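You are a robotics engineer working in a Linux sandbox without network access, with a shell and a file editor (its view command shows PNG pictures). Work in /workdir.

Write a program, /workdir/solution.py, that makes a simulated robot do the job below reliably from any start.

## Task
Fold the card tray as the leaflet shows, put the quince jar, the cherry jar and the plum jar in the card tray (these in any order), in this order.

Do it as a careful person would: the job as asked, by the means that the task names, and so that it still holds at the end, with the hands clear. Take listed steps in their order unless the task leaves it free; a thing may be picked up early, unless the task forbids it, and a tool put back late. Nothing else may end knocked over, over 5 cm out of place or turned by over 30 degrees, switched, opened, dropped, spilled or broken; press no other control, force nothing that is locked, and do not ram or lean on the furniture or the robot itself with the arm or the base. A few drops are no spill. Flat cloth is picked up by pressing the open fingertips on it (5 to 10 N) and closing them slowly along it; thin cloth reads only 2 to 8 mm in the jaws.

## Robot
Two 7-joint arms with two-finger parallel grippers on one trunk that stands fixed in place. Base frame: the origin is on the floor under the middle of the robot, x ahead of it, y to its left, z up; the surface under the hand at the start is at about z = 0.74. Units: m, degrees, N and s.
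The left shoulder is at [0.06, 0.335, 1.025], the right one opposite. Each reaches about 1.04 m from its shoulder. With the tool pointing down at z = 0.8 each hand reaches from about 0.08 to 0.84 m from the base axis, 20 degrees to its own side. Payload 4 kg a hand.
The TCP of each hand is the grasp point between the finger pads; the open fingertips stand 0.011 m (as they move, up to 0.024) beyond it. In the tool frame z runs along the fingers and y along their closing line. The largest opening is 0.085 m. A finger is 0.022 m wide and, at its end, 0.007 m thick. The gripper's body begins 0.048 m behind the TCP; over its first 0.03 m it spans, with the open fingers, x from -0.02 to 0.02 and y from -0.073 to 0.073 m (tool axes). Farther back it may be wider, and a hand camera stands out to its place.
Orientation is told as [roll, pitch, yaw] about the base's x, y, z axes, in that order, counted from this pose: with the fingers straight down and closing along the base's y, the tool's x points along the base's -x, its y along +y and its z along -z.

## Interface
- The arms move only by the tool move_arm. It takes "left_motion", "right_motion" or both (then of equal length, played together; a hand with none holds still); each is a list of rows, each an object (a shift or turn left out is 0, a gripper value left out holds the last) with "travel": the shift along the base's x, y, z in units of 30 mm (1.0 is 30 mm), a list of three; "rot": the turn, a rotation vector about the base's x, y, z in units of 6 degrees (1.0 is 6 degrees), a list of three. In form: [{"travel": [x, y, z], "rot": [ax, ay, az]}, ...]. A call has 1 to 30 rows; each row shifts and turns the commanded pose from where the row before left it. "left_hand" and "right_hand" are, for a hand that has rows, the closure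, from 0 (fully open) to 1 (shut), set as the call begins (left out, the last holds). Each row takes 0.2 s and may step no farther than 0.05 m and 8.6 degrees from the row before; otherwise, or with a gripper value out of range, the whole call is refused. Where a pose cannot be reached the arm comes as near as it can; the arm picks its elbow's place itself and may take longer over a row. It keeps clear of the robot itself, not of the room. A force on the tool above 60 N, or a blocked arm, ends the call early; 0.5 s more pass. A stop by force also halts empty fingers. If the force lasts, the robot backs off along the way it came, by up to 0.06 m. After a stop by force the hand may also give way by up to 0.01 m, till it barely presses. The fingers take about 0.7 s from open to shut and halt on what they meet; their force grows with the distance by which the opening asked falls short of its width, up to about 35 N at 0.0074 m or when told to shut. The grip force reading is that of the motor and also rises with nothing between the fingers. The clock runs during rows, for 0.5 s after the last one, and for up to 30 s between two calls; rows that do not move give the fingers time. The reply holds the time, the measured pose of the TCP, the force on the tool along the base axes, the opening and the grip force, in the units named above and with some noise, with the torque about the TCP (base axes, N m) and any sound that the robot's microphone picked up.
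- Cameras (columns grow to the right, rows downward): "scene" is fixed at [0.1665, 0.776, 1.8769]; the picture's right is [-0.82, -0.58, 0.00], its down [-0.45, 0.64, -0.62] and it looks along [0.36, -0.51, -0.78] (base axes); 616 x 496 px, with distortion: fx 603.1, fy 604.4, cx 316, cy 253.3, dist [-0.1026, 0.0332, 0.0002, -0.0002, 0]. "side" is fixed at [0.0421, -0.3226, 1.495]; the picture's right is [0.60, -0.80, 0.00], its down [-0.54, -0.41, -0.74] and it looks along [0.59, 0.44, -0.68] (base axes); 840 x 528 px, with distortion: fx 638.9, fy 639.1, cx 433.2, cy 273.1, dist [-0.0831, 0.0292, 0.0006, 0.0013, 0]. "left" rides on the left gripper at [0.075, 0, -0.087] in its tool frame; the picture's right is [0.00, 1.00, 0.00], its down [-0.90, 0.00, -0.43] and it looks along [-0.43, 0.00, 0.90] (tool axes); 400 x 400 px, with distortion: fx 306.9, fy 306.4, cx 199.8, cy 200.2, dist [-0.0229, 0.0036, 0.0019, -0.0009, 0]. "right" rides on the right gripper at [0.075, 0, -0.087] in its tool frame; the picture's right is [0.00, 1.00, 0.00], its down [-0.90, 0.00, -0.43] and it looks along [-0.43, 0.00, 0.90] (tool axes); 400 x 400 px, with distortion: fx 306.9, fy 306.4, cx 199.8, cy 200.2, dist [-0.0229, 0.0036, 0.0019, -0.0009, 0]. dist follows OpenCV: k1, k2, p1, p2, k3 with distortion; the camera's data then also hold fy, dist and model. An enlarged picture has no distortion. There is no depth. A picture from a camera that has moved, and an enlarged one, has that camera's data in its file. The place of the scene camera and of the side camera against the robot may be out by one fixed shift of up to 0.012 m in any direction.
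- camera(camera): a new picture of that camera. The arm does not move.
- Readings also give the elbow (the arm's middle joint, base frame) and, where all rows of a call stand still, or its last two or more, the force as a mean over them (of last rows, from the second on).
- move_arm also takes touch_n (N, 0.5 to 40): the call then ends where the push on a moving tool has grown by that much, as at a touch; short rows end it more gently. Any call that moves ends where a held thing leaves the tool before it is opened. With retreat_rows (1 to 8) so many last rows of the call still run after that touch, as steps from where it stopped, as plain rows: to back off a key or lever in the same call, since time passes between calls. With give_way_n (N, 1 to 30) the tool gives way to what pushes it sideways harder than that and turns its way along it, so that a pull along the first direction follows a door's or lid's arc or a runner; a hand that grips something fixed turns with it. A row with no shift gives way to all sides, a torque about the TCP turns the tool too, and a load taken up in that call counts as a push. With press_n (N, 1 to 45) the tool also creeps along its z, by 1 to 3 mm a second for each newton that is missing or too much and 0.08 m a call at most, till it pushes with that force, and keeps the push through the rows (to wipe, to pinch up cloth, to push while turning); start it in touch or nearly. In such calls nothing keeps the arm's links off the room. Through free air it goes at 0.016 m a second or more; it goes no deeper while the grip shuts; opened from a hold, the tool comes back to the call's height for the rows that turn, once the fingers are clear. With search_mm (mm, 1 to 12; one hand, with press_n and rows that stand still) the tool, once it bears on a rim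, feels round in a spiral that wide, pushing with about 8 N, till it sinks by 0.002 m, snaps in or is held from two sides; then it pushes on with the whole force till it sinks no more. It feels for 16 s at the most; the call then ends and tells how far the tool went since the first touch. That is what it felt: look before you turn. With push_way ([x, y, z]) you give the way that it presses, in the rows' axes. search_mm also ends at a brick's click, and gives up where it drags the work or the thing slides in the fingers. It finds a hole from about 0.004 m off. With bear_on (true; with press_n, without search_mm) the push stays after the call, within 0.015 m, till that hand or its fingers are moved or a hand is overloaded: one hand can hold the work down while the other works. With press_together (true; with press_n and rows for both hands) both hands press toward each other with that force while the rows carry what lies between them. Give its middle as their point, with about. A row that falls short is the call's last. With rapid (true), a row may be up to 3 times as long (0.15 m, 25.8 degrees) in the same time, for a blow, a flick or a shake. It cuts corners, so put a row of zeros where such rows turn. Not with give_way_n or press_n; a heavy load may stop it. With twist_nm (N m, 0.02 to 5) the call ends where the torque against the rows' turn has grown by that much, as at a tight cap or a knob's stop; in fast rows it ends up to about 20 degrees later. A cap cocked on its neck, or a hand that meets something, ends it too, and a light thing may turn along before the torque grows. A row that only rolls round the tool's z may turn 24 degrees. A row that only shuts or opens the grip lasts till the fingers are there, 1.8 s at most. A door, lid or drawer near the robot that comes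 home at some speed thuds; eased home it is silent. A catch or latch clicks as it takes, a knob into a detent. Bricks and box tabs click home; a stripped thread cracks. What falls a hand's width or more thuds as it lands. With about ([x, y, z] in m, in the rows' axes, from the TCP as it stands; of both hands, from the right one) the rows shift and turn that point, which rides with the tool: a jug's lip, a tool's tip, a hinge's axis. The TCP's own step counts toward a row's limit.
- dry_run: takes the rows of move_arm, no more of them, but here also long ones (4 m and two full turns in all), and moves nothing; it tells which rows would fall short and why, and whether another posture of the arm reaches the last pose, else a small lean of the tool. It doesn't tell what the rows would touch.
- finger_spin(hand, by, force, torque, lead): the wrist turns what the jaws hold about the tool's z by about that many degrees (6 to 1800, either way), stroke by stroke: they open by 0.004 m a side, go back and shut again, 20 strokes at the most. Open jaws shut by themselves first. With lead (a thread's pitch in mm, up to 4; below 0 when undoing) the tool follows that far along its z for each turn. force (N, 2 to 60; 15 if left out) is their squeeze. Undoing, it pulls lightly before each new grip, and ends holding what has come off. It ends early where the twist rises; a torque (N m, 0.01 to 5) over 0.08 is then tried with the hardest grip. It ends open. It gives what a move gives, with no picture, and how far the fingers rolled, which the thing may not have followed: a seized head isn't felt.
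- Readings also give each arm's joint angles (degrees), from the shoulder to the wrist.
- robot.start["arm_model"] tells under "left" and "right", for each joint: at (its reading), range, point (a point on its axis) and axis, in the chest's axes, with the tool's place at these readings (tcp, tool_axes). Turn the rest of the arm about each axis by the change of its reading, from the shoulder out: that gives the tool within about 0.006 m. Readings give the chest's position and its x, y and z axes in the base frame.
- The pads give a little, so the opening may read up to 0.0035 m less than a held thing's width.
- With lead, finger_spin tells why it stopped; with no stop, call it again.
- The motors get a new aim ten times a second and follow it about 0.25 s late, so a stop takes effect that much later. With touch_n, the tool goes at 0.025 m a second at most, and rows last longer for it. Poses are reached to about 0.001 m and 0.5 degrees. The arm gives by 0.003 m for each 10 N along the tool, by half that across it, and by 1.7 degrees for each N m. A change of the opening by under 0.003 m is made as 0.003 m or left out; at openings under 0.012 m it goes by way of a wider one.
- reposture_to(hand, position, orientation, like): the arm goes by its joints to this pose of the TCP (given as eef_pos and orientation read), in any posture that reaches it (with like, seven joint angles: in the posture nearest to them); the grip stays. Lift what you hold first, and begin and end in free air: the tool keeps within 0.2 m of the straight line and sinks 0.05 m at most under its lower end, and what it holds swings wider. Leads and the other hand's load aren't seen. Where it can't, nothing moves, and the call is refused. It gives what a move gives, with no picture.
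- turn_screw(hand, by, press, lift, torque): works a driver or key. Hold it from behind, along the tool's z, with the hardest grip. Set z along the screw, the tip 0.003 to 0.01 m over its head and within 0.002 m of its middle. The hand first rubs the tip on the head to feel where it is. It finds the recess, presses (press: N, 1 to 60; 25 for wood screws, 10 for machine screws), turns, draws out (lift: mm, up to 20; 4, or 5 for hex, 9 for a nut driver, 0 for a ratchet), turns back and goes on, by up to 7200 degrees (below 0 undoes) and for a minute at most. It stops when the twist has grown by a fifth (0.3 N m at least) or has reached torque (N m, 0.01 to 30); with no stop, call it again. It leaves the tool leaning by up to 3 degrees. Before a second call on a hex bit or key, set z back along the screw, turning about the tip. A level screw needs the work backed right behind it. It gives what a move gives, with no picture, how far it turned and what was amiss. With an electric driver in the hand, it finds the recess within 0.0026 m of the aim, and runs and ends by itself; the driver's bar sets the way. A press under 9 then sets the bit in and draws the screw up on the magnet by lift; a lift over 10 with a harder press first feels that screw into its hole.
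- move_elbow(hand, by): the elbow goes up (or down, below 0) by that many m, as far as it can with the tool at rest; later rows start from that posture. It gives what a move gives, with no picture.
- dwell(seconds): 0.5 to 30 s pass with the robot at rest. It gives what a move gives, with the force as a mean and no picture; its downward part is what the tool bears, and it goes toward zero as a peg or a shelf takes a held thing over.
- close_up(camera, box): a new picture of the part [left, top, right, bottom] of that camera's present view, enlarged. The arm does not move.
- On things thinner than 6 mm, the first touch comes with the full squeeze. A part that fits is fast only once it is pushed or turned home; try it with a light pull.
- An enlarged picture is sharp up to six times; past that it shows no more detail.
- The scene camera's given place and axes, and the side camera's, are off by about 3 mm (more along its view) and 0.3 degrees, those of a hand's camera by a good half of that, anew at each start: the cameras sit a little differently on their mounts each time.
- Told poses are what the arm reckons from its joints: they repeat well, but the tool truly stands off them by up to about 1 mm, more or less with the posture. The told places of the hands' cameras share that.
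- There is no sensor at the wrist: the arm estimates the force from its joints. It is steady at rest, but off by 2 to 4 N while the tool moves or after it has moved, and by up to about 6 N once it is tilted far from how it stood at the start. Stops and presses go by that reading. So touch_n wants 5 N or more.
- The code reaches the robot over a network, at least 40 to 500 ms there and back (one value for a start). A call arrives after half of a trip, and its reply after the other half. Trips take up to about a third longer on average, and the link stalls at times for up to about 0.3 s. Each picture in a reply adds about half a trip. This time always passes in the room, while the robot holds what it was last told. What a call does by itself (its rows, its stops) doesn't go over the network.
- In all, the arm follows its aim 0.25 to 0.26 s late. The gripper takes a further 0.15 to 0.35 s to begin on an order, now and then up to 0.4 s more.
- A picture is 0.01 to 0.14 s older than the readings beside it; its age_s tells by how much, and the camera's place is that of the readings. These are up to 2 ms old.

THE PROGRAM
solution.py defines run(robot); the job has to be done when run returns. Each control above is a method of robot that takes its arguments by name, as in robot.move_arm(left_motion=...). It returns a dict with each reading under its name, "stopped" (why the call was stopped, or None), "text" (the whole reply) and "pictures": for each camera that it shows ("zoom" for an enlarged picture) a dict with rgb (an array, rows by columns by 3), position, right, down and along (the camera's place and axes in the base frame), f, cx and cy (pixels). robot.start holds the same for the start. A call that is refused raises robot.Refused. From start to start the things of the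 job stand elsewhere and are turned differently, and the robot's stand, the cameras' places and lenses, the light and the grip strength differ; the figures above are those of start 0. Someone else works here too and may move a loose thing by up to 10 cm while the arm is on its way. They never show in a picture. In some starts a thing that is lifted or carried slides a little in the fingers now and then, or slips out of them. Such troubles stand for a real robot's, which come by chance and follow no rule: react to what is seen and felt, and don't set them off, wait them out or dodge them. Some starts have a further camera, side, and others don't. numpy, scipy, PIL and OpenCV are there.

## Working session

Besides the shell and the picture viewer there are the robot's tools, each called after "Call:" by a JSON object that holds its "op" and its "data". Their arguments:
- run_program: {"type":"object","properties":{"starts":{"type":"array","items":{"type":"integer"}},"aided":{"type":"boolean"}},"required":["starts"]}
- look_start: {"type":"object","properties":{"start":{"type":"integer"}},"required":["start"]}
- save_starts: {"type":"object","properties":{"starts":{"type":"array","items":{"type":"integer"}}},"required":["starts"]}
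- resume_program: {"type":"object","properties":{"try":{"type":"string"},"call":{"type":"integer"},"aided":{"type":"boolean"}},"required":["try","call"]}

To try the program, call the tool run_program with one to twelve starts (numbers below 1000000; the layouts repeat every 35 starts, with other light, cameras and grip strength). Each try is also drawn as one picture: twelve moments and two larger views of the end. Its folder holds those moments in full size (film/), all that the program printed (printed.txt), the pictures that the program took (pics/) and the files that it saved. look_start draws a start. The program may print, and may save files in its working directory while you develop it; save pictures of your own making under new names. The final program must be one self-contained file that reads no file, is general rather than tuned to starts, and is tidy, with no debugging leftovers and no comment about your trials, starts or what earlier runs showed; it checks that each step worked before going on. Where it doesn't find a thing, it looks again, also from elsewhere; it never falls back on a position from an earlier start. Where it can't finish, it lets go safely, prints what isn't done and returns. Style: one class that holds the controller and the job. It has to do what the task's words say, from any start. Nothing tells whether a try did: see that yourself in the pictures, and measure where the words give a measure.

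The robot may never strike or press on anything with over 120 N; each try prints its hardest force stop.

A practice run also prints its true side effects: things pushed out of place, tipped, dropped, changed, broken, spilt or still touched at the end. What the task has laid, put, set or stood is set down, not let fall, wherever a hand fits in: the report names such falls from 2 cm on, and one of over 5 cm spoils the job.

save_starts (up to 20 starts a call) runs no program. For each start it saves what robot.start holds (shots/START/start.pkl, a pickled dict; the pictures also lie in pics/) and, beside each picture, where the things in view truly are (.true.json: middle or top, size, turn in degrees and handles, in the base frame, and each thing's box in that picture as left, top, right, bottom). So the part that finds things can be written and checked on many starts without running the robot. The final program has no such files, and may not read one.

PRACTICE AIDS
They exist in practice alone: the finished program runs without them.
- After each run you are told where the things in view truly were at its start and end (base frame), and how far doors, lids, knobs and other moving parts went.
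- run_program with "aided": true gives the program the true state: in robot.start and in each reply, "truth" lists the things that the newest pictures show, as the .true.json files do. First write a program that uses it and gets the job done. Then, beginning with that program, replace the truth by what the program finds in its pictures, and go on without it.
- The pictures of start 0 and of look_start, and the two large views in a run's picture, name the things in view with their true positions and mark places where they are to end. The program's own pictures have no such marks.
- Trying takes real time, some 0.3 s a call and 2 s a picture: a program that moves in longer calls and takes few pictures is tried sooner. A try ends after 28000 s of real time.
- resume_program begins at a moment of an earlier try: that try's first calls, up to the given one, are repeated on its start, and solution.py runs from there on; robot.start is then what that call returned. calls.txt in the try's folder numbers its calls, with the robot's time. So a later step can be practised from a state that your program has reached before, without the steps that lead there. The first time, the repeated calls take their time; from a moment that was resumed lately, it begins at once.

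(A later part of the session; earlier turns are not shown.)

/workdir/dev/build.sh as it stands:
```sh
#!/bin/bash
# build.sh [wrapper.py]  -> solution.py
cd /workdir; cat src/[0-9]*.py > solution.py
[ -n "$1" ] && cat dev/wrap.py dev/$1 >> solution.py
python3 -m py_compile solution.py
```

View /workdir/runs/093_start110/film.png

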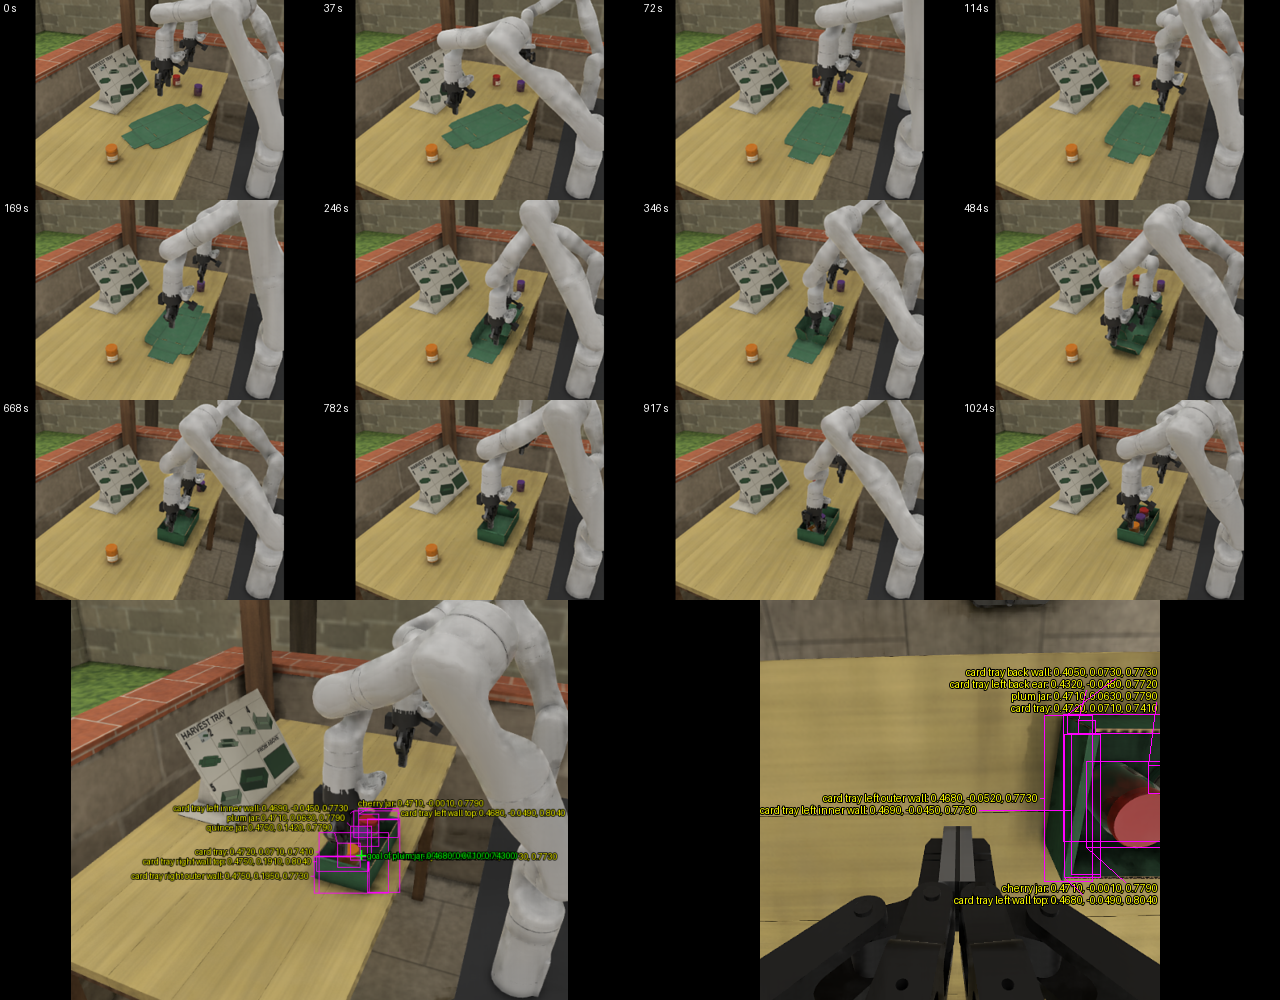

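```bash
cd /workdir && grep -v "^ " runs/093_start110/log.txt | sed -n '60,140p' | sed -E 's/ +NW=.*\|/ |/' | cut -c1-170
```

```text
[423] survey L(143,227.4,320.0) F(-1,2,1) R(156,-372.2,320.9) F(0,-0,2) |-1,-4,1 a-1 qz-6t90 
[426] survey L(127,37.4,320.4) F(-1,2,0) R(132,-182.6,319.8) F(1,0,2) |-1,-4,1 a-1 qz-6t90 
[429] survey L(-41,373.0,320.1) F(-2,1,0) R(-20,-525.6,320.0) F(2,-2,1) |-1,-4,1 a-1 qz-6t90 
[432] survey L(157,448.0,320.6) F(-1,2,1) R(182,-591.8,320.6) F(0,1,1) |-1,-4,1 a-1 qz-6t90 
[435] survey L(209,330.6,321.3) F(-1,1,0) R(229,-470.6,322.0) F(1,1,2) |-1,-4,1 a-1 qz-6t90 
[438] survey L(225,120.6,322.9) F(-1,3,0) R(234,-259.5,322.3) F(2,-1,3) |-1,-4,1 a-1 qz-6t90 
[441] survey L(-27,204.4,319.8) F(-1,1,-0) R(-14,-356.7,319.6) F(3,-0,1) |-1,-4,1 a-1 qz-6t90 
FIT True mis0.0055 3.0s [472.1  73.6  -1.5] err(0.1,2.6,0.5) NW=89 FW=91 LNE=90 LFE=90 RNE=90 RFE=90 LO=90 LT=90/93 LI=90/87 RO=90 RT=90/95 RI=90/85
STEP 443 t=896/270 stand the quince jar up edge 348.0 q[488 122.] c[ 649.5 -381.2] p[472.5  61.7] quince TILT 90
[444] stand_by R(-38,-221.0,170.2) F(2,-0,2) |-0,-3,1 a-1 qz-6t90 
[445] study_fallen L(-17,80.6,147.7) F(-1,2,1) w85 |-0,-3,1 a-1 qz-6t90 
[447] study_fallen L(-19,95.7,148.2) F(-0,2,1) w85 |-0,-3,1 a-1 qz-6t90 
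[449] take_fallen L(4,65.2,94.9) F(-1,1,0) w85 |-0,-3,1 a-1 qz-6t90 
[450] take_fallen L(4,65.7,21.7) F(-2,2,6) w85 |-0,-3,1 a-1 qz-6t90 
[451] grip L(9,62.6,17.8) F(2,1,12) w54 |-0,-3,1 a0 qz-6t90 
[452] shift_jar L(6,351.1,101.5) F(-0,1,-2) w54 |-0,-3,1 a0 qz78t90 
[453] set_down L(7,351.1,14.6) F(-1,2,0) w54 |-0,-3,1 a0 qz-9t90 row 25 (left hand): touch
[454] set_down L(7,351.0,14.7) F(-2,2,-2) w54 |-0,-3,1 a0 qz-9t90 row 3 (left hand): touch
[455] let_go L(7,351.1,23.2) F(-2,1,1) w85 |-0,-3,1 a0 qz-9t90 
[456] let_go L(6,351.0,83.5) F(-1,2,-0) w85 |-0,-3,1 a0 qz-9t90 
[457] rise L(7,350.8,163.1) F(-1,2,-0) w85 |-0,-3,1 a0 qz-9t90 
[458] study_fallen L(-26,381.0,148.2) F(-2,2,0) w85 |-0,-3,1 a0 qz-9t90 
[460] take_fallen L(0,300.5,74.7) F(-2,3,-1) w85 |-0,-3,1 a0 qz-9t90 
[461] take_fallen L(3,353.3,21.6) F(-2,2,-0) w85 |-0,-3,1 a0 qz-9t90 
[462] grip L(2,359.1,15.6) F(-1,3,0) w54 |-0,-3,1 a0 qz-9t90 
[463] stand_up L(3,331.1,54.6) F(-1,2,-2) w54 |-0,-3,1 a0 qz24t1 
[464] set_down L(2,330.3,30.8) F(-2,1,0) w54 |-0,-3,1 a0 row 8 (left hand): touch
[465] let_go L(2,336.4,36.9) F(-1,1,1) w85 |-0,-3,1 a0 
[466] let_go L(3,378.7,79.0) F(-1,1,-0) w85 |-0,-3,1 a0 
[467] rise L(3,379.4,159.0) F(-1,2,-1) w85 |-0,-3,1 a0 
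[468] stand_up L(2,345.9,183.2) F(-2,2,0) w85 |-0,-3,1 a0 
STEP 469 t=958/369 put the quince jar in the tray edge 348.0 q[483.2 414.6] c[ 649.5 -381.2] p[467.1  63.8]
[470] stand_by R(-40,-220.1,169.9) F(1,-1,2) |-0,-3,1 a0 
[471] near_jar L(3,341.3,126.0) F(-1,1,1) w85 |-0,-3,1 a0 
[473] near_jar L(2,342.6,86.4) F(-2,-0,-0) w85 |-0,-3,1 a0 
[475] near_jar L(1,342.9,36.9) F(-1,1,1) w85 |-0,-3,1 a0 
[477] grip L(1,342.8,28.4) F(-1,1,1) w54 |-0,-3,1 a0 
[478] load_jar L(1,70.2,122.1) F(-2,2,-2) w54 |-0,-3,1 a0 qz94t0 
[479] set_down L(1,69.5,31.5) F(-1,2,-2) w54 |-0,-3,1 a0 row 25 (left hand): touch
[480] let_go L(-0,70.0,35.5) F(-1,2,0) w72 |-0,-3,1 a0 
[481] let_go L(0,70.2,95.9) F(-1,2,-1) w72 |-0,-3,1 a0 
[482] rise L(-0,70.3,158.2) F(-1,2,-0) w72 |-0,-3,1 a0 
[484] look L(-1,140.6,219.6) F(-1,1,0) |-0,-3,1 a0 
[486] look L(-70,181.3,269.9) F(-2,1,-0) |-0,-3,1 a0 
FIT True mis0.0000 0.2s [472.4  71.1  -1.4] err(0.4,0.1,-0.4) NW=88 FW=92 LNE=90 LFE=90 RNE=90 RFE=90 LO=90 LT=90/93 LI=90/87 RO=90 RT=90/95 RI=90/85
STEP 487 t=988/423 put the cherry jar in the tray edge 348.0 q[474.3 142.8] c[ 649.5 -381.2] p[472.5  60.6]
[488] stand_by L(-41,219.6,169.5) F(-1,3,1) |-0,-0,1 a0 
[489] near_jar R(188,-447.6,126.0) F(1,-1,1) w85 |-0,-0,1 a0 
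[491] near_jar R(190,-449.0,86.6) F(1,-2,2) w85 |-0,-0,1 a0 
[493] near_jar R(190,-449.3,35.5) F(1,-1,3) w85 |-0,-0,1 a0 
[495] grip R(190,-448.7,27.4) F(0,-2,2) w54 |-0,-0,1 a0 
[496] load_jar R(0,-70.7,121.3) F(1,-2,-1) w54 |-0,-0,1 a0 cz94t0 
[497] set_down R(0,-70.1,30.4) F(0,-1,-0) w54 |-0,-0,1 a0 row 25 (right hand): touch
[498] let_go R(0,-70.1,34.7) F(0,-1,2) w72 |-0,-0,1 a0 
[499] let_go R(-0,-70.6,94.8) F(2,-1,-1) w72 |-0,-0,1 a0 
[500] rise R(-1,-70.2,157.9) F(2,-1,-0) w72 |-0,-0,1 a0 
[502] look R(-1,-139.9,219.6) F(1,-1,1) |-0,-0,1 a0 
[504] look R(-70,-180.1,269.5) F(2,0,1) |-0,-0,1 a0 
FIT True mis0.0000 0.2s [473.   74.2  -1.6] err(1.0,3.2,-0.6) NW=89 FW=92 LNE=90 LFE=90 RNE=90 RFE=90 LO=90 LT=90/93 LI=90/87 RO=90 RT=90/95 RI=90/85
STEP 505 t=1021/482 None edge 348.0 q[474.3 142.8] c[473.6   4.5] p[473.5  69.3]
[506] stand_by L(-40,220.0,170.2) F(-0,2,-1) |-1,-3,1 a1 
[507] stand_by R(-40,-220.2,170.0) F(-1,-1,2) |-1,-3,1 a1 
```

```bash
cd /workdir && dev/build.sh && cp solution.py dev/clean_v3.py && grep -n -i -E "truth|DevJob|pickle|open\(|SAVED|debug|TODO|start [0-9]" solution.py; wc -l solution.py; awk 'length>120' solution.py | wc -l; grep -n "^class\|^def\|^import\|^from" solution.py; python3 -m pyflakes solution.py 2>&1 | head
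```

```text
1402 solution.py
0
11:import itertools
12:import re
13:from collections import Counter
15:import cv2
16:import numpy as np
17:from scipy import ndimage
18:from scipy.spatial.transform import Rotation
54:def turn(axis, angle):
58:def cos_sin(angle):
62:class TrayJob:
1401:def run(robot):
python3.13: No module named pyflakes
```

Call:
{"op": "run_program", "data": {"starts": [112,113,114,115,116,117,118,119,120,121,122,123]}}

```text
start 112: the program ran to its end; ended at 798 s after 393 calls; force stops 0; side effects: none; picture: runs/094_start112/film.png
truly, at the start (base frame, m): card tray middle [0.433, -0.097, 0.741], turned 89.0 degrees; quince jar middle [0.501, 0.393, 0.776], turned -75.0 degrees; card tray inside top [0.429, -0.097, 0.743], turned 89.0 degrees; cherry jar middle [0.608, -0.292, 0.776], turned -135.0 degrees; plum jar middle [0.564, -0.56, 0.776], turned -146.0 degrees; card tray right outer wall middle [0.434, 0.058, 0.741], turned to 0.0 degrees (shut 90.0, open 0.0); card tray right wall top middle [0.435, 0.093, 0.741], turned to 0.0 degrees (shut 90.0, open 0.0); card tray right inner wall middle [0.435, 0.127, 0.741], turned to 0.0 degrees (shut 90.0, open 0.0); card tray right front ear middle [0.531, 0.052, 0.741], turned to 0.0 degrees (shut 90.0, open 0.0); card tray right back ear middle [0.338, 0.054, 0.741], turned to 0.0 degrees (shut 90.0, open 0.0); card tray left inner wall middle [0.43, -0.321, 0.741], turned to 0.0 degrees (shut 90.0, open 0.0); card tray left wall top middle [0.43, -0.287, 0.741], turned to 0.0 degrees (shut 90.0, open 0.0); card tray left front ear middle [0.528, -0.248, 0.741], turned to 0.0 degrees (shut 90.0, open 0.0); card tray left outer wall middle [0.431, -0.252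, 0.741], turned to 0.0 degrees (shut 90.0, open 0.0); card tray front wall middle [0.531, -0.098, 0.741], turned to 0.0 degrees (shut 90.0, open 0.0); card tray back wall middle [0.334, -0.096, 0.741], turned to 0.0 degrees (shut 90.0, open 0.0)
truly, at the end (base frame, m): card tray middle [0.412, 0.07, 0.741], turned 90.0 degrees; quince jar middle [0.413, 0.14, 0.779], turned -45.0 degrees; card tray inside top [0.408, 0.07, 0.743], turned 90.0 degrees; cherry jar middle [0.411, 0.067, 0.779], turned -164.0 degrees; plum jar middle [0.411, -0.004, 0.779], turned -176.0 degrees; card tray left wall top middle [0.412, -0.051, 0.804], turned to 91.7 degrees (shut 90.0, open 0.0); card tray right wall top middle [0.411, 0.19, 0.804], turned to 94.5 degrees (shut 90.0, open 0.0); card tray right back ear middle [0.375, 0.19, 0.772], turned to 89.6 degrees (shut 90.0, open 0.0); card tray left back ear middle [0.375, -0.051, 0.772], turned to 89.6 degrees (shut 90.0, open 0.0); card tray right outer wall middle [0.411, 0.193, 0.773], turned to 89.6 degrees (shut 90.0, open 0.0); card tray left outer wall middle [0.412, -0.054, 0.773], turned to 89.6 degrees (shut 90.0, open 0.0); card tray left inner wall middle [0.412, -0.047, 0.773], turned to 87.7 degrees (shut 90.0, open 0.0); card tray right inner wall middle [0.411, 0.186, 0.773], turned to 84.8 degrees (shut 90.0, open 0.0); card tray left front ear middle [0.449, -0.05, 0.772], turned to 89.6 degrees (shut 90.0, open 0.0); card tray back wall middle [0.345, 0.07, 0.773], turned to 89.4 degrees (shut 90.0, open 0.0); card tray front wall middle [0.478, 0.07, 0.773], turned to 89.4 degrees (shut 90.0, open 0.0)
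truly, parts that move: card tray right outer wall turns from 90 (shut) to 0 (open) degrees: 0 at the start, 0 to 91.7 on the way, 89.6 at the end; card tray right wall top turns from 90 (shut) to 0 (open) degrees: 0 at the start, 0 to 98.5 on the way, 94.5 at the end; card tray right inner wall turns from 90 (shut) to 0 (open) degrees: 0 at the start, 0 to 102 on the way, 84.8 at the end; card tray right front ear turns from 90 (shut) to 0 (open) degrees: 0 at the start, -1.7 to 130.9 on the way, 89.6 at the end; card tray right back ear turns from 90 (shut) to 0 (open) degrees: 0 at the start, 0 to 130.4 on the way, 89.6 at the end; card tray left inner wall turns from 90 (shut) to 0 (open) degrees: 0 at the start, 0 to 100.2 on the way, 87.7 at the end; card tray left wall top turns from 90 (shut) to 0 (open) degrees: 0 at the start, 0 to 99.6 on the way, 91.7 at the end; card tray left front ear turns from 90 (shut) to 0 (open) degrees: 0 at the start, -1.7 to 129.6 on the way, 89.6 at the end

start 113: the program ran to its end; ended at 851 s after 397 calls; force stops 0; side effects: none; picture: runs/094_start113/film.png
truly, at the start (base frame, m): card tray middle [0.487, 0.026, 0.741], turned 118.0 degrees; quince jar middle [0.588, 0.311, 0.776], turned 84.0 degrees; card tray inside top [0.484, 0.024, 0.743], turned 118.0 degrees; cherry jar middle [0.413, -0.214, 0.776], turned -50.0 degrees; plum jar middle [0.646, -0.387, 0.776], turned 80.0 degrees; card tray right front ear middle [0.501, 0.204, 0.741], turned to 0.0 degrees (shut 90.0, open 0.0); card tray right outer wall middle [0.414, 0.162, 0.741], turned to 0.0 degrees (shut 90.0, open 0.0); card tray right wall top middle [0.397, 0.193, 0.741], turned to 0.0 degrees (shut 90.0, open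 0.0); card tray right inner wall middle [0.381, 0.223, 0.741], turned to 0.0 degrees (shut 90.0, open 0.0); card tray front wall middle [0.574, 0.072, 0.741], turned to 0.0 degrees (shut 90.0, open 0.0); card tray left back ear middle [0.474, -0.152, 0.741], turned to 0.0 degrees (shut 90.0, open 0.0); card tray right back ear middle [0.331, 0.111, 0.741], turned to 0.0 degrees (shut 90.0, open 0.0); card tray left inner wall middle [0.594, -0.171, 0.741], turned to 0.0 degrees (shut 90.0, open 0.0); card tray left wall top middle [0.578, -0.141, 0.741], turned to 0.0 degrees (shut 90.0, open 0.0); card tray left outer wall middle [0.561, -0.111, 0.741], turned to 0.0 degrees (shut 90.0, open 0.0); card tray back wall middle [0.401, -0.021, 0.741], turned to 0.0 degrees (shut 90.0, open 0.0)
truly, at the end (base frame, m): card tray middle [0.465, 0.078, 0.741], turned 93.0 degrees; quince jar middle [0.462, 0.15, 0.779], turned 119.0 degrees; card tray inside top [0.461, 0.078, 0.743], turned 93.0 degrees; cherry jar middle [0.467, 0.08, 0.779], turned -77.0 degrees; plum jar middle [0.473, 0.008, 0.779], turned 54.0 degrees; card tray left wall top middle [0.472, -0.042, 0.804], turned to 94.9 degrees (shut 90.0, open 0.0); card tray right wall top middle [0.458, 0.198, 0.804], turned to 93.7 degrees (shut 90.0, open 0.0); card tray left back ear middle [0.435, -0.044, 0.772], turned to 89.6 degrees (shut 90.0, open 0.0); card tray left outer wall middle [0.472, -0.045, 0.773], turned to 89.6 degrees (shut 90.0, open 0.0); card tray right back ear middle [0.421, 0.196, 0.772], turned to 89.6 degrees (shut 90.0, open 0.0); card tray right outer wall middle [0.457, 0.201, 0.773], turned to 89.6 degrees (shut 90.0, open 0.0); card tray left inner wall middle [0.472, -0.039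, 0.773], turned to 85.3 degrees (shut 90.0, open 0.0); card tray right inner wall middle [0.458, 0.194, 0.773], turned to 85.6 degrees (shut 90.0, open 0.0); card tray left front ear middle [0.509, -0.04, 0.772], turned to 89.6 degrees (shut 90.0, open 0.0); card tray right front ear middle [0.494, 0.2, 0.772], turned to 89.6 degrees (shut 90.0, open 0.0); card tray back wall middle [0.398, 0.074, 0.773], turned to 89.4 degrees (shut 90.0, open 0.0)
truly, parts that move: card tray right front ear turns from 90 (shut) to 0 (open) degrees: 0 at the start, -0.1 to 130.2 on the way, 89.6 at the end; card tray right outer wall turns from 90 (shut) to 0 (open) degrees: 0 at the start, 0 to 93.2 on the way, 89.6 at the end; card tray right wall top turns from 90 (shut) to 0 (open) degrees: 0 at the start, 0 to 98.8 on the way, 93.7 at the end; card tray right inner wall turns from 90 (shut) to 0 (open) degrees: 0 at the start, 0 to 110 on the way, 85.6 at the end; card tray front wall turns from 90 (shut) to 0 (open) degrees: 0 at the start, 0 to 133.1 on the way, 89.4 at the end; card tray left back ear turns from 90 (shut) to 0 (open) degrees: 0 at the start, -0.7 to 129.4 on the way, 89.6 at the end; card tray right back ear turns from 90 (shut) to 0 (open) degrees: 0 at the start, -0.7 to 128.7 on the way, 89.6 at the end; card tray left inner wall turns from 90 (shut) to 0 (open) degrees: 0 at the start, 0 to 102.3 on the way, 85.3 at the end

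start 114: the program ran to its end; ended at 850 s after 389 calls; force stops 0; side effects: none; picture: runs/094_start114/film.png
truly, at the start (base frame, m): card tray middle [0.622, 0.093, 0.741], turned -108.0 degrees; quince jar middle [0.669, 0.456, 0.776], turned 87.0 degrees; card tray inside top [0.626, 0.091, 0.743], turned -108.0 degrees; cherry jar middle [0.49, -0.27, 0.776], turned -135.0 degrees; plum jar middle [0.621, -0.299, 0.776], turned -156.0 degrees; card tray left front ear middle [0.575, 0.265, 0.741], turned to 0.0 degrees (shut 90.0, open 0.0); card tray front wall middle [0.528, 0.122, 0.741], turned to 0.0 degrees (shut 90.0, open 0.0); card tray left outer wall middle [0.669, 0.24, 0.741], turned to 0.0 degrees (shut 90.0, open 0.0); card tray left wall top middle [0.68, 0.273, 0.741], turned to 0.0 degrees (shut 90.0, open 0.0); card tray left inner wall middle [0.69, 0.306, 0.741], turned to 0.0 degrees (shut 90.0, open 0.0); card tray right inner wall middle [0.554, -0.121, 0.741], turned to 0.0 degrees (shut 90.0, open 0.0); card tray right front ear middle [0.484, -0.021, 0.741], turned to 0.0 degrees (shut 90.0, open 0.0); card tray right wall top middle [0.564, -0.088, 0.741], turned to 0.0 degrees (shut 90.0, open 0.0); card tray right outer wall middle [0.575, -0.055, 0.741], turned to 0.0 degrees (shut 90.0, open 0.0); card tray left back ear middle [0.76, 0.206, 0.741], turned to 0.0 degrees (shut 90.0, open 0.0); card tray back wall middle [0.715, 0.063, 0.741], turned to 0.0 degrees (shut 90.0, open 0.0)
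truly, at the end (base frame, m): card tray middle [0.521, 0.067, 0.741], turned -91.0 degrees; quince jar middle [0.523, 0.135, 0.779], turned 116.0 degrees; card tray inside top [0.525, 0.067, 0.743], turned -91.0 degrees; cherry jar middle [0.522, -0.006, 0.779], turned -166.0 degrees; plum jar middle [0.522, 0.066, 0.779], turned 173.0 degrees; card tray right wall top middle [0.519, -0.053, 0.804], turned to 94.8 degrees (shut 90.0, open 0.0); card tray left wall top middle [0.523, 0.187, 0.804], turned to 93.7 degrees (shut 90.0, open 0.0); card tray right front ear middle [0.483, -0.053, 0.772], turned to 89.6 degrees (shut 90.0, open 0.0); card tray left front ear middle [0.486, 0.187, 0.772], turned to 89.6 degrees (shut 90.0, open 0.0); card tray right outer wall middle [0.519, -0.057, 0.773], turned to 89.6 degrees (shut 90.0, open 0.0); card tray left outer wall middle [0.523, 0.19, 0.773], turned to 89.6 degrees (shut 90.0, open 0.0); card tray right inner wall middle [0.519, -0.05, 0.773], turned to 84.5 degrees (shut 90.0, open 0.0); card tray left inner wall middle [0.523, 0.183, 0.773], turned to 85.6 degrees (shut 90.0, open 0.0); card tray right back ear middle [0.556, -0.054, 0.772], turned to 89.6 degrees (shut 90.0, open 0.0); card tray left back ear middle [0.559, 0.186, 0.772], turned to 89.6 degrees (shut 90.0, open 0.0); card tray front wall middle [0.455, 0.068, 0.773], turned to 89.9 degrees (shut 90.0, open 0.0)
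truly, parts that move: card tray left front ear turns from 90 (shut) to 0 (open) degrees: 0 at the start, -0.4 to 129.4 on the way, 89.6 at the end; card tray front wall turns from 90 (shut) to 0 (open) degrees: 0 at the start, 0 to 134.3 on the way, 89.9 at the end; card tray left outer wall turns from 90 (shut) to 0 (open) degrees: 0 at the start, 0 to 91.9 on the way, 89.6 at the end; card tray left wall top turns from 90 (shut) to 0 (open) degrees: 0 at the start, -0.4 to 99.3 on the way, 93.7 at the end; card tray left inner wall turns from 90 (shut) to 0 (open) degrees: 0 at the start, 0 to 110 on the way, 85.6 at the end; card tray right inner wall turns from 90 (shut) to 0 (open) degrees: 0 at the start, 0 to 99.3 on the way, 84.5 at the end; card tray right front ear turns from 90 (shut) to 0 (open) degrees: 0 at the start, -0.4 to 130.9 on the way, 89.6 at the end; card tray right wall top turns from 90 (shut) to 0 (open) degrees: 0 at the start, -0.3 to 98.9 on the way, 94.8 at the end

start 115: the program ran to its end; ended at 855 s after 395 calls; force stops 0; side effects: none; picture: runs/094_start115/film.png
truly, at the start (base frame, m): card tray middle [0.519, -0.106, 0.741], turned 90.0 degrees; quince jar middle [0.461, 0.215, 0.776], turned 122.0 degrees; card tray inside top [0.515, -0.106, 0.743], turned 90.0 degrees; cherry jar middle [0.374, -0.47, 0.776], turned -150.0 degrees; plum jar middle [0.59, -0.494, 0.776], turned -117.0 degrees; card tray right back ear middle [0.421, 0.044, 0.741], turned to 0.0 degrees (shut 90.0, open 0.0); card tray right outer wall middle [0.518, 0.049, 0.741], turned to 0.0 degrees (shut 90.0, open 0.0); card tray right wall top middle [0.518, 0.084, 0.741], turned to 0.0 degrees (shut 90.0,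 open 0.0); card tray right inner wall middle [0.517, 0.119, 0.741], turned to 0.0 degrees (shut 90.0, open 0.0); card tray right front ear middle [0.615, 0.045, 0.741], turned to 0.0 degrees (shut 90.0, open 0.0); card tray back wall middle [0.42, -0.106, 0.741], turned to 0.0 degrees (shut 90.0, open 0.0); card tray front wall middle [0.617, -0.105, 0.741], turned to 0.0 degrees (shut 90.0, open 0.0); card tray left inner wall middle [0.52, -0.33, 0.741], turned to 0.0 degrees (shut 90.0, open 0.0); card tray left wall top middle [0.52, -0.296, 0.741], turned to 0.0 degrees (shut 90.0, open 0.0); card tray left back ear middle [0.423, -0.256, 0.741], turned to 0.0 degrees (shut 90.0, open 0.0); card tray left outer wall middle [0.519, -0.261, 0.741], turned to 0.0 degrees (shut 90.0, open 0.0)
truly, at the end (base frame, m): card tray middle [0.419, 0.069, 0.741], turned 91.0 degrees; quince jar middle [0.418, 0.14, 0.779], turned 148.0 degrees; card tray inside top [0.415, 0.069, 0.743], turned 91.0 degrees; cherry jar middle [0.421, 0.071, 0.779], turned -179.0 degrees; plum jar middle [0.424, -0.001, 0.779], turned -147.0 degrees; card tray left wall top middle [0.42, -0.051, 0.804], turned to 93.4 degrees (shut 90.0, open 0.0); card tray right wall top middle [0.417, 0.189, 0.804], turned to 94.5 degrees (shut 90.0, open 0.0); card tray left back ear middle [0.383, -0.052, 0.772], turned to 89.6 degrees (shut 90.0, open 0.0); card tray right back ear middle [0.38, 0.189, 0.772], turned to 89.6 degrees (shut 90.0, open 0.0); card tray left outer wall middle [0.42, -0.054, 0.773], turned to 89.6 degrees (shut 90.0, open 0.0); card tray right outer wall middle [0.417, 0.193, 0.773], turned to 89.6 degrees (shut 90.0, open 0.0); card tray left inner wall middle [0.42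, -0.047, 0.773], turned to 86.0 degrees (shut 90.0, open 0.0); card tray right inner wall middle [0.417, 0.185, 0.773], turned to 84.9 degrees (shut 90.0, open 0.0); card tray left front ear middle [0.457, -0.051, 0.772], turned to 89.6 degrees (shut 90.0, open 0.0); card tray right front ear middle [0.454, 0.19, 0.772], turned to 89.6 degrees (shut 90.0, open 0.0); card tray back wall middle [0.352, 0.068, 0.773], turned to 89.3 degrees (shut 90.0, open 0.0)
truly, parts that move: card tray right back ear turns from 90 (shut) to 0 (open) degrees: 0 at the start, 0 to 129.4 on the way, 89.6 at the end; card tray right outer wall turns from 90 (shut) to 0 (open) degrees: 0 at the start, 0 to 90.9 on the way, 89.6 at the end; card tray right wall top turns from 90 (shut) to 0 (open) degrees: 0 at the start, -0.4 to 99.1 on the way, 94.5 at the end; card tray right inner wall turns from 90 (shut) to 0 (open) degrees: 0 at the start, 0 to 109 on the way, 84.9 at the end; card tray right front ear turns from 90 (shut) to 0 (open) degrees: 0 at the start, -0.7 to 129.5 on the way, 89.6 at the end; card tray back wall turns from 90 (shut) to 0 (open) degrees: 0 at the start, 0 to 133.1 on the way, 89.3 at the end; card tray front wall turns from 90 (shut) to 0 (open) degrees: 0 at the start, 0 to 134.5 on the way, 89.3 at the end; card tray left inner wall turns from 90 (shut) to 0 (open) degrees: 0 at the start, 0 to 107.6 on the way, 86 at the end

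start 116: the program ran to its end; ended at 894 s after 449 calls; force stops 0; side effects: none; picture: runs/094_start116/film.png
truly, at the start (base frame, m): card tray middle [0.547, 0.136, 0.741], turned -96.0 degrees; quince jar middle [0.464, 0.39, 0.776], turned -156.0 degrees; card tray inside top [0.551, 0.135, 0.743], turned -96.0 degrees; cherry jar middle [0.504, -0.244, 0.776], turned 6.0 degrees; plum jar middle [0.418, -0.217, 0.776], turned 141.0 degrees; card tray left front ear middle [0.465, 0.294, 0.741], turned to 0.0 degrees (shut 90.0, open 0.0); card tray left outer wall middle [0.562, 0.29, 0.741], turned to 0.0 degrees (shut 90.0, open 0.0); card tray front wall middle [0.449, 0.145, 0.741], turned to 0.0 degrees (shut 90.0, open 0.0); card tray left wall top middle [0.565, 0.325, 0.741], turned to 0.0 degrees (shut 90.0, open 0.0); card tray left inner wall middle [0.569, 0.359, 0.741], turned to 0.0 degrees (shut 90.0, open 0.0); card tray left back ear middle [0.658, 0.276, 0.741], turned to 0.0 degrees (shut 90.0, open 0.0); card tray back wall middle [0.645, 0.126, 0.741], turned to 0.0 degrees (shut 90.0, open 0.0); card tray right inner wall middle [0.525, -0.087, 0.741], turned to 0.0 degrees (shut 90.0, open 0.0); card tray right wall top middle [0.529, -0.053, 0.741], turned to 0.0 degrees (shut 90.0, open 0.0); card tray right front ear middle [0.436, -0.004, 0.741], turned to 0.0 degrees (shut 90.0, open 0.0); card tray right outer wall middle [0.532, -0.018, 0.741], turned to 0.0 degrees (shut 90.0, open 0.0)
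truly, at the end (base frame, m): card tray middle [0.475, 0.07, 0.741], turned -91.0 degrees; quince jar middle [0.477, 0.141, 0.779], turned -128.0 degrees; card tray inside top [0.479, 0.07, 0.743], turned -91.0 degrees; cherry jar middle [0.478, 0.071, 0.779], turned -25.0 degrees; plum jar middle [0.477, -0.002, 0.779], turned 112.0 degrees; card tray right wall top middle [0.474, -0.05, 0.804], turned to 93.2 degrees (shut 90.0, open 0.0); card tray left wall top middle [0.477, 0.19, 0.804], turned to 94.8 degrees (shut 90.0, open 0.0); card tray right front ear middle [0.437, -0.049, 0.772], turned to 89.6 degrees (shut 90.0, open 0.0); card tray right outer wall middle [0.474, -0.053, 0.773], turned to 89.6 degrees (shut 90.0, open 0.0); card tray left front ear middle [0.44, 0.191, 0.772], turned to 89.6 degrees (shut 90.0, open 0.0); card tray left outer wall middle [0.477, 0.194, 0.773], turned to 89.6 degrees (shut 90.0, open 0.0); card tray right inner wall middle [0.474, -0.046, 0.773], turned to 86.2 degrees (shut 90.0, open 0.0); card tray left inner wall middle [0.477, 0.187, 0.773], turned to 84.6 degrees (shut 90.0, open 0.0); card tray right back ear middle [0.51, -0.05, 0.772], turned to 89.6 degrees (shut 90.0, open 0.0); card tray left back ear middle [0.514, 0.19, 0.772], turned to 89.6 degrees (shut 90.0, open 0.0); card tray front wall middle [0.408, 0.071, 0.773], turned to 89.5 degrees (shut 90.0, open 0.0)
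truly, parts that move: card tray left front ear turns from 90 (shut) to 0 (open) degrees: 0 at the start, -1.4 to 129.1 on the way, 89.6 at the end; card tray left outer wall turns from 90 (shut) to 0 (open) degrees: 0 at the start, 0 to 91.6 on the way, 89.6 at the end; card tray front wall turns from 90 (shut) to 0 (open) degrees: 0 at the start, 0 to 134.9 on the way, 89.5 at the end; card tray left wall top turns from 90 (shut) to 0 (open) degrees: 0 at the start, 0 to 98.7 on the way, 94.8 at the end; card tray left inner wall turns from 90 (shut) to 0 (open) degrees: 0 at the start, 0 to 98.9 on the way, 84.6 at the end; card tray left back ear turns from 90 (shut) to 0 (open) degrees: 0 at the start, -0.3 to 128.9 on the way, 89.6 at the end; card tray back wall turns from 90 (shut) to 0 (open) degrees: 0 at the start, 0 to 134.2 on the way, 89.4 at the end; card tray right inner wall turns from 90 (shut) to 0 (open) degrees: 0 at the start, 0 to 103 on the way, 86.2 at the end
Could not slide the blank into place: the blank is not where it was seen

start 117: the program ran to its end; ended at 850 s after 415 calls; force stops 0; side effects: none; picture: runs/094_start117/film.png
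truly, at the start (base frame, m): card tray middle [0.58, -0.169, 0.741], turned 75.0 degrees; quince jar middle [0.474, 0.207, 0.776], turned -112.0 degrees; card tray inside top [0.576, -0.168, 0.743], turned 75.0 degrees; cherry jar middle [0.749, -0.393, 0.776], turned 162.0 degrees; plum jar middle [0.606, -0.431, 0.776], turned 92.0 degrees; card tray right back ear middle [0.524, 0.0, 0.741], turned to 0.0 degrees (shut 90.0, open 0.0); card tray left back ear middle [0.449, -0.29, 0.741], turned to 0.0 degrees (shut 90.0, open 0.0); card tray back wall middle [0.485, -0.144, 0.741], turned to 0.0 degrees (shut 90.0, open 0.0); card tray left wall top middle [0.532, -0.353, 0.741], turned to 0.0 degrees (shut 90.0, open 0.0); card tray left inner wall middle [0.524, -0.386, 0.741], turned to 0.0 degrees (shut 90.0, open 0.0); card tray left outer wall middle [0.541, -0.319, 0.741], turned to 0.0 degrees (shut 90.0, open 0.0); card tray right outer wall middle [0.619, -0.019, 0.741], turned to 0.0 degrees (shut 90.0, open 0.0); card tray right wall top middle [0.628, 0.015, 0.741], turned to 0.0 degrees (shut 90.0, open 0.0); card tray right inner wall middle [0.636, 0.048, 0.741], turned to 0.0 degrees (shut 90.0, open 0.0); card tray left front ear middle [0.636, -0.338, 0.741], turned to 0.0 degrees (shut 90.0, open 0.0); card tray front wall middle [0.675, -0.194, 0.741], turned to 0.0 degrees (shut 90.0, open 0.0)
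truly, at the end (base frame, m): card tray middle [0.519, 0.068, 0.741], turned 89.0 degrees; quince jar middle [0.522, 0.138, 0.779], turned -83.0 degrees; card tray inside top [0.515, 0.068, 0.743], turned 89.0 degrees; cherry jar middle [0.52, 0.067, 0.779], turned 131.0 degrees; plum jar middle [0.52, -0.003, 0.779], turned 62.0 degrees; card tray left wall top middle [0.517, -0.052, 0.804], turned to 92.8 degrees (shut 90.0, open 0.0); card tray right wall top middle [0.521, 0.189, 0.804], turned to 94.5 degrees (shut 90.0, open 0.0); card tray left back ear middle [0.481, -0.051, 0.772], turned to 89.6 degrees (shut 90.0, open 0.0); card tray right back ear middle [0.484, 0.189, 0.772], turned to 89.6 degrees (shut 90.0, open 0.0); card tray left outer wall middle [0.517, -0.055, 0.773], turned to 89.6 degrees (shut 90.0, open 0.0); card tray right outer wall middle [0.521, 0.192, 0.773], turned to 89.6 degrees (shut 90.0, open 0.0); card tray left inner wall middle [0.517, -0.048, 0.773], turned to 86.5 degrees (shut 90.0, open 0.0); card tray right inner wall middle [0.521, 0.185, 0.773], turned to 84.8 degrees (shut 90.0, open 0.0); card tray right front ear middle [0.558, 0.188, 0.772], turned to 89.6 degrees (shut 90.0, open 0.0); card tray left front ear middle [0.554, -0.052, 0.772], turned to 89.6 degrees (shut 90.0, open 0.0); card tray back wall middle [0.452, 0.069, 0.773], turned to 89.6 degrees (shut 90.0, open 0.0)
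truly, parts that move: card tray right back ear turns from 90 (shut) to 0 (open) degrees: 0 at the start, -1.1 to 129.3 on the way, 89.6 at the end; card tray left back ear turns from 90 (shut) to 0 (open) degrees: 0 at the start, -1.1 to 130.6 on the way, 89.6 at the end; card tray back wall turns from 90 (shut) to 0 (open) degrees: 0 at the start, 0 to 134.8 on the way, 89.6 at the end; card tray left wall top turns from 90 (shut) to 0 (open) degrees: 0 at the start, -0.6 to 99.2 on the way, 92.8 at the end; card tray left inner wall turns from 90 (shut) to 0 (open) degrees: 0 at the start, 0 to 109.6 on the way, 86.5 at the end; card tray left outer wall turns from 90 (shut) to 0 (open) degrees: 0 at the start, 0 to 91.8 on the way, 89.6 at the end; card tray right outer wall turns from 90 (shut) to 0 (open) degrees: 0 at the start, 0 to 90.4 on the way, 89.6 at the end; card tray right wall top turns from 90 (shut) to 0 (open) degrees: 0 at the start, -0.1 to 98.8 on the way, 94.5 at the end

start 118: the program ran to its end; ended at 797 s after 408 calls; force stops 0; side effects: none; picture: runs/094_start118/film.png
truly, at the start (base frame, m): card tray middle [0.592, -0.007, 0.741], turned -80.0 degrees; quince jar middle [0.536, 0.417, 0.776], turned 20.0 degrees; card tray inside top [0.596, -0.006, 0.743], turned -80.0 degrees; cherry jar middle [0.605, -0.337, 0.776], turned -116.0 degrees; plum jar middle [0.489, -0.294, 0.776], turned -55.0 degrees; card tray left wall top middle [0.558, 0.18, 0.741], turned to 0.0 degrees (shut 90.0, open 0.0); card tray left inner wall middle [0.552, 0.214, 0.741], turned to 0.0 degrees (shut 90.0, open 0.0); card tray left outer wall middle [0.564, 0.146, 0.741], turned to 0.0 degrees (shut 90.0, open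 0.0); card tray left front ear middle [0.47, 0.123, 0.741], turned to 0.0 degrees (shut 90.0, open 0.0); card tray right front ear middle [0.523, -0.171, 0.741], turned to 0.0 degrees (shut 90.0, open 0.0); card tray right inner wall middle [0.632, -0.227, 0.741], turned to 0.0 degrees (shut 90.0, open 0.0); card tray left back ear middle [0.66, 0.158, 0.741], turned to 0.0 degrees (shut 90.0, open 0.0); card tray right wall top middle [0.626, -0.193, 0.741], turned to 0.0 degrees (shut 90.0, open 0.0); card tray right outer wall middle [0.619, -0.159, 0.741], turned to 0.0 degrees (shut 90.0, open 0.0); card tray front wall middle [0.495, -0.024, 0.741], turned to 0.0 degrees (shut 90.0, open 0.0); card tray back wall middle [0.688, 0.011, 0.741], turned to 0.0 degrees (shut 90.0, open 0.0)
truly, at the end (base frame, m): card tray middle [0.521, 0.067, 0.741], turned -88.0 degrees; quince jar middle [0.52, 0.137, 0.779], turned 51.0 degrees; card tray inside top [0.525, 0.067, 0.743], turned -88.0 degrees; cherry jar middle [0.523, 0.066, 0.779], turned -91.0 degrees; plum jar middle [0.524, -0.004, 0.779], turned -83.0 degrees; card tray right wall top middle [0.524, -0.053, 0.804], turned to 92.3 degrees (shut 90.0, open 0.0); card tray left wall top middle [0.518, 0.187, 0.804], turned to 92.9 degrees (shut 90.0, open 0.0); card tray left front ear middle [0.481, 0.186, 0.772], turned to 89.6 degrees (shut 90.0, open 0.0); card tray right front ear middle [0.487, -0.054, 0.772], turned to 89.6 degrees (shut 90.0, open 0.0); card tray left outer wall middle [0.517, 0.19, 0.773], turned to 89.6 degrees (shut 90.0, open 0.0); card tray right outer wall middle [0.524, -0.057, 0.773], turned to 89.6 degrees (shut 90.0, open 0.0); card tray right inner wall middle [0.524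, -0.049, 0.773], turned to 87.0 degrees (shut 90.0, open 0.0); card tray left inner wall middle [0.518, 0.183, 0.773], turned to 86.4 degrees (shut 90.0, open 0.0); card tray right back ear middle [0.56, -0.052, 0.772], turned to 89.6 degrees (shut 90.0, open 0.0); card tray left back ear middle [0.554, 0.188, 0.772], turned to 89.6 degrees (shut 90.0, open 0.0); card tray front wall middle [0.454, 0.065, 0.773], turned to 89.4 degrees (shut 90.0, open 0.0)
truly, parts that move: card tray left wall top turns from 90 (shut) to 0 (open) degrees: 0 at the start, -0.5 to 98.4 on the way, 92.9 at the end; card tray left inner wall turns from 90 (shut) to 0 (open) degrees: 0 at the start, 0 to 99 on the way, 86.4 at the end; card tray left outer wall turns from 90 (shut) to 0 (open) degrees: 0 at the start, 0 to 90.4 on the way, 89.6 at the end; card tray left front ear turns from 90 (shut) to 0 (open) degrees: 0 at the start, -0.2 to 129.3 on the way, 89.6 at the end; card tray right front ear turns from 90 (shut) to 0 (open) degrees: 0 at the start, -0.2 to 129.2 on the way, 89.6 at the end; card tray right inner wall turns from 90 (shut) to 0 (open) degrees: 0 at the start, 0 to 106.6 on the way, 87 at the end; card tray left back ear turns from 90 (shut) to 0 (open) degrees: 0 at the start, -0.7 to 128.9 on the way, 89.6 at the end; card tray right wall top turns from 90 (shut) to 0 (open) degrees: 0 at the start, -0.3 to 99.2 on the way, 92.3 at the end

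start 119: the program ran to its end; ended at 934 s after 384 calls; force stops 0; side effects: none; picture: runs/094_start119/film.png
truly, at the start (base frame, m): card tray middle [0.657, 0.016, 0.741], turned 96.0 degrees; quince jar middle [0.601, 0.426, 0.776], turned 69.0 degrees; card tray inside top [0.653, 0.016, 0.743], turned 96.0 degrees; cherry jar middle [0.496, -0.256, 0.776], turned -39.0 degrees; plum jar middle [0.583, -0.45, 0.776], turned 144.0 degrees; card tray right back ear middle [0.546, 0.156, 0.741], turned to 0.0 degrees (shut 90.0, open 0.0); card tray left inner wall middle [0.68, -0.207, 0.741], turned to 0.0 degrees (shut 90.0, open 0.0); card tray right outer wall middle [0.642, 0.17, 0.741], turned to 0.0 degrees (shut 90.0, open 0.0); card tray left wall top middle [0.676, -0.173, 0.741], turned to 0.0 degrees (shut 90.0, open 0.0); card tray right wall top middle [0.638, 0.205, 0.741], turned to 0.0 degrees (shut 90.0, open 0.0); card tray left back ear middle [0.576, -0.143, 0.741], turned to 0.0 degrees (shut 90.0, open 0.0); card tray right inner wall middle [0.635, 0.239, 0.741], turned to 0.0 degrees (shut 90.0, open 0.0); card tray back wall middle [0.56, 0.006, 0.741], turned to 0.0 degrees (shut 90.0, open 0.0); card tray left outer wall middle [0.673, -0.138, 0.741], turned to 0.0 degrees (shut 90.0, open 0.0); card tray right front ear middle [0.738, 0.175, 0.741], turned to 0.0 degrees (shut 90.0, open 0.0); card tray left front ear middle [0.769, -0.123, 0.741], turned to 0.0 degrees (shut 90.0, open 0.0)
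truly, at the end (base frame, m): card tray middle [0.521, 0.067, 0.741], turned 92.0 degrees; quince jar middle [0.519, 0.137, 0.779], turned 102.0 degrees; card tray inside top [0.517, 0.067, 0.743], turned 92.0 degrees; cherry jar middle [0.522, 0.069, 0.779], turned -66.0 degrees; plum jar middle [0.525, -0.002, 0.779], turned 117.0 degrees; card tray right wall top middle [0.517, 0.187, 0.804], turned to 94.1 degrees (shut 90.0, open 0.0); card tray left wall top middle [0.525, -0.053, 0.804], turned to 92.8 degrees (shut 90.0, open 0.0); card tray right back ear middle [0.48, 0.186, 0.772], turned to 89.6 degrees (shut 90.0, open 0.0); card tray left back ear middle [0.488, -0.054, 0.772], turned to 89.6 degrees (shut 90.0, open 0.0); card tray right outer wall middle [0.517, 0.191, 0.773], turned to 89.6 degrees (shut 90.0, open 0.0); card tray left outer wall middle [0.525, -0.056, 0.773], turned to 89.6 degrees (shut 90.0, open 0.0); card tray right inner wall middle [0.517, 0.183, 0.773], turned to 85.2 degrees (shut 90.0, open 0.0); card tray left inner wall middle [0.525, -0.049, 0.773], turned to 86.5 degrees (shut 90.0, open 0.0); card tray left front ear middle [0.562, -0.052, 0.772], turned to 89.6 degrees (shut 90.0, open 0.0); card tray right front ear middle [0.554, 0.188, 0.772], turned to 89.6 degrees (shut 90.0, open 0.0); card tray back wall middle [0.454, 0.065, 0.773], turned to 89.4 degrees (shut 90.0, open 0.0)
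truly, parts that move: card tray right back ear turns from 90 (shut) to 0 (open) degrees: 0 at the start, -0.9 to 129.9 on the way, 89.6 at the end; card tray left inner wall turns from 90 (shut) to 0 (open) degrees: 0 at the start, 0 to 101 on the way, 86.5 at the end; card tray right outer wall turns from 90 (shut) to 0 (open) degrees: 0 at the start, 0 to 91.5 on the way, 89.6 at the end; card tray left wall top turns from 90 (shut) to 0 (open) degrees: 0 at the start, -0.3 to 99.6 on the way, 92.8 at the end; card tray right wall top turns from 90 (shut) to 0 (open) degrees: 0 at the start, 0 to 98.7 on the way, 94.1 at the end; card tray left back ear turns from 90 (shut) to 0 (open) degrees: 0 at the start, -0.9 to 127.5 on the way, 89.6 at the end; card tray right inner wall turns from 90 (shut) to 0 (open) degrees: 0 at the start, 0 to 101.5 on the way, 85.2 at the end; card tray back wall turns from 90 (shut) to 0 (open) degrees: 0 at the start, 0 to 134.7 on the way, 89.4 at the end

start 120: the program ran to its end; ended at 883 s after 422 calls; force stops 0; side effects: none; picture: runs/094_start120/film.png
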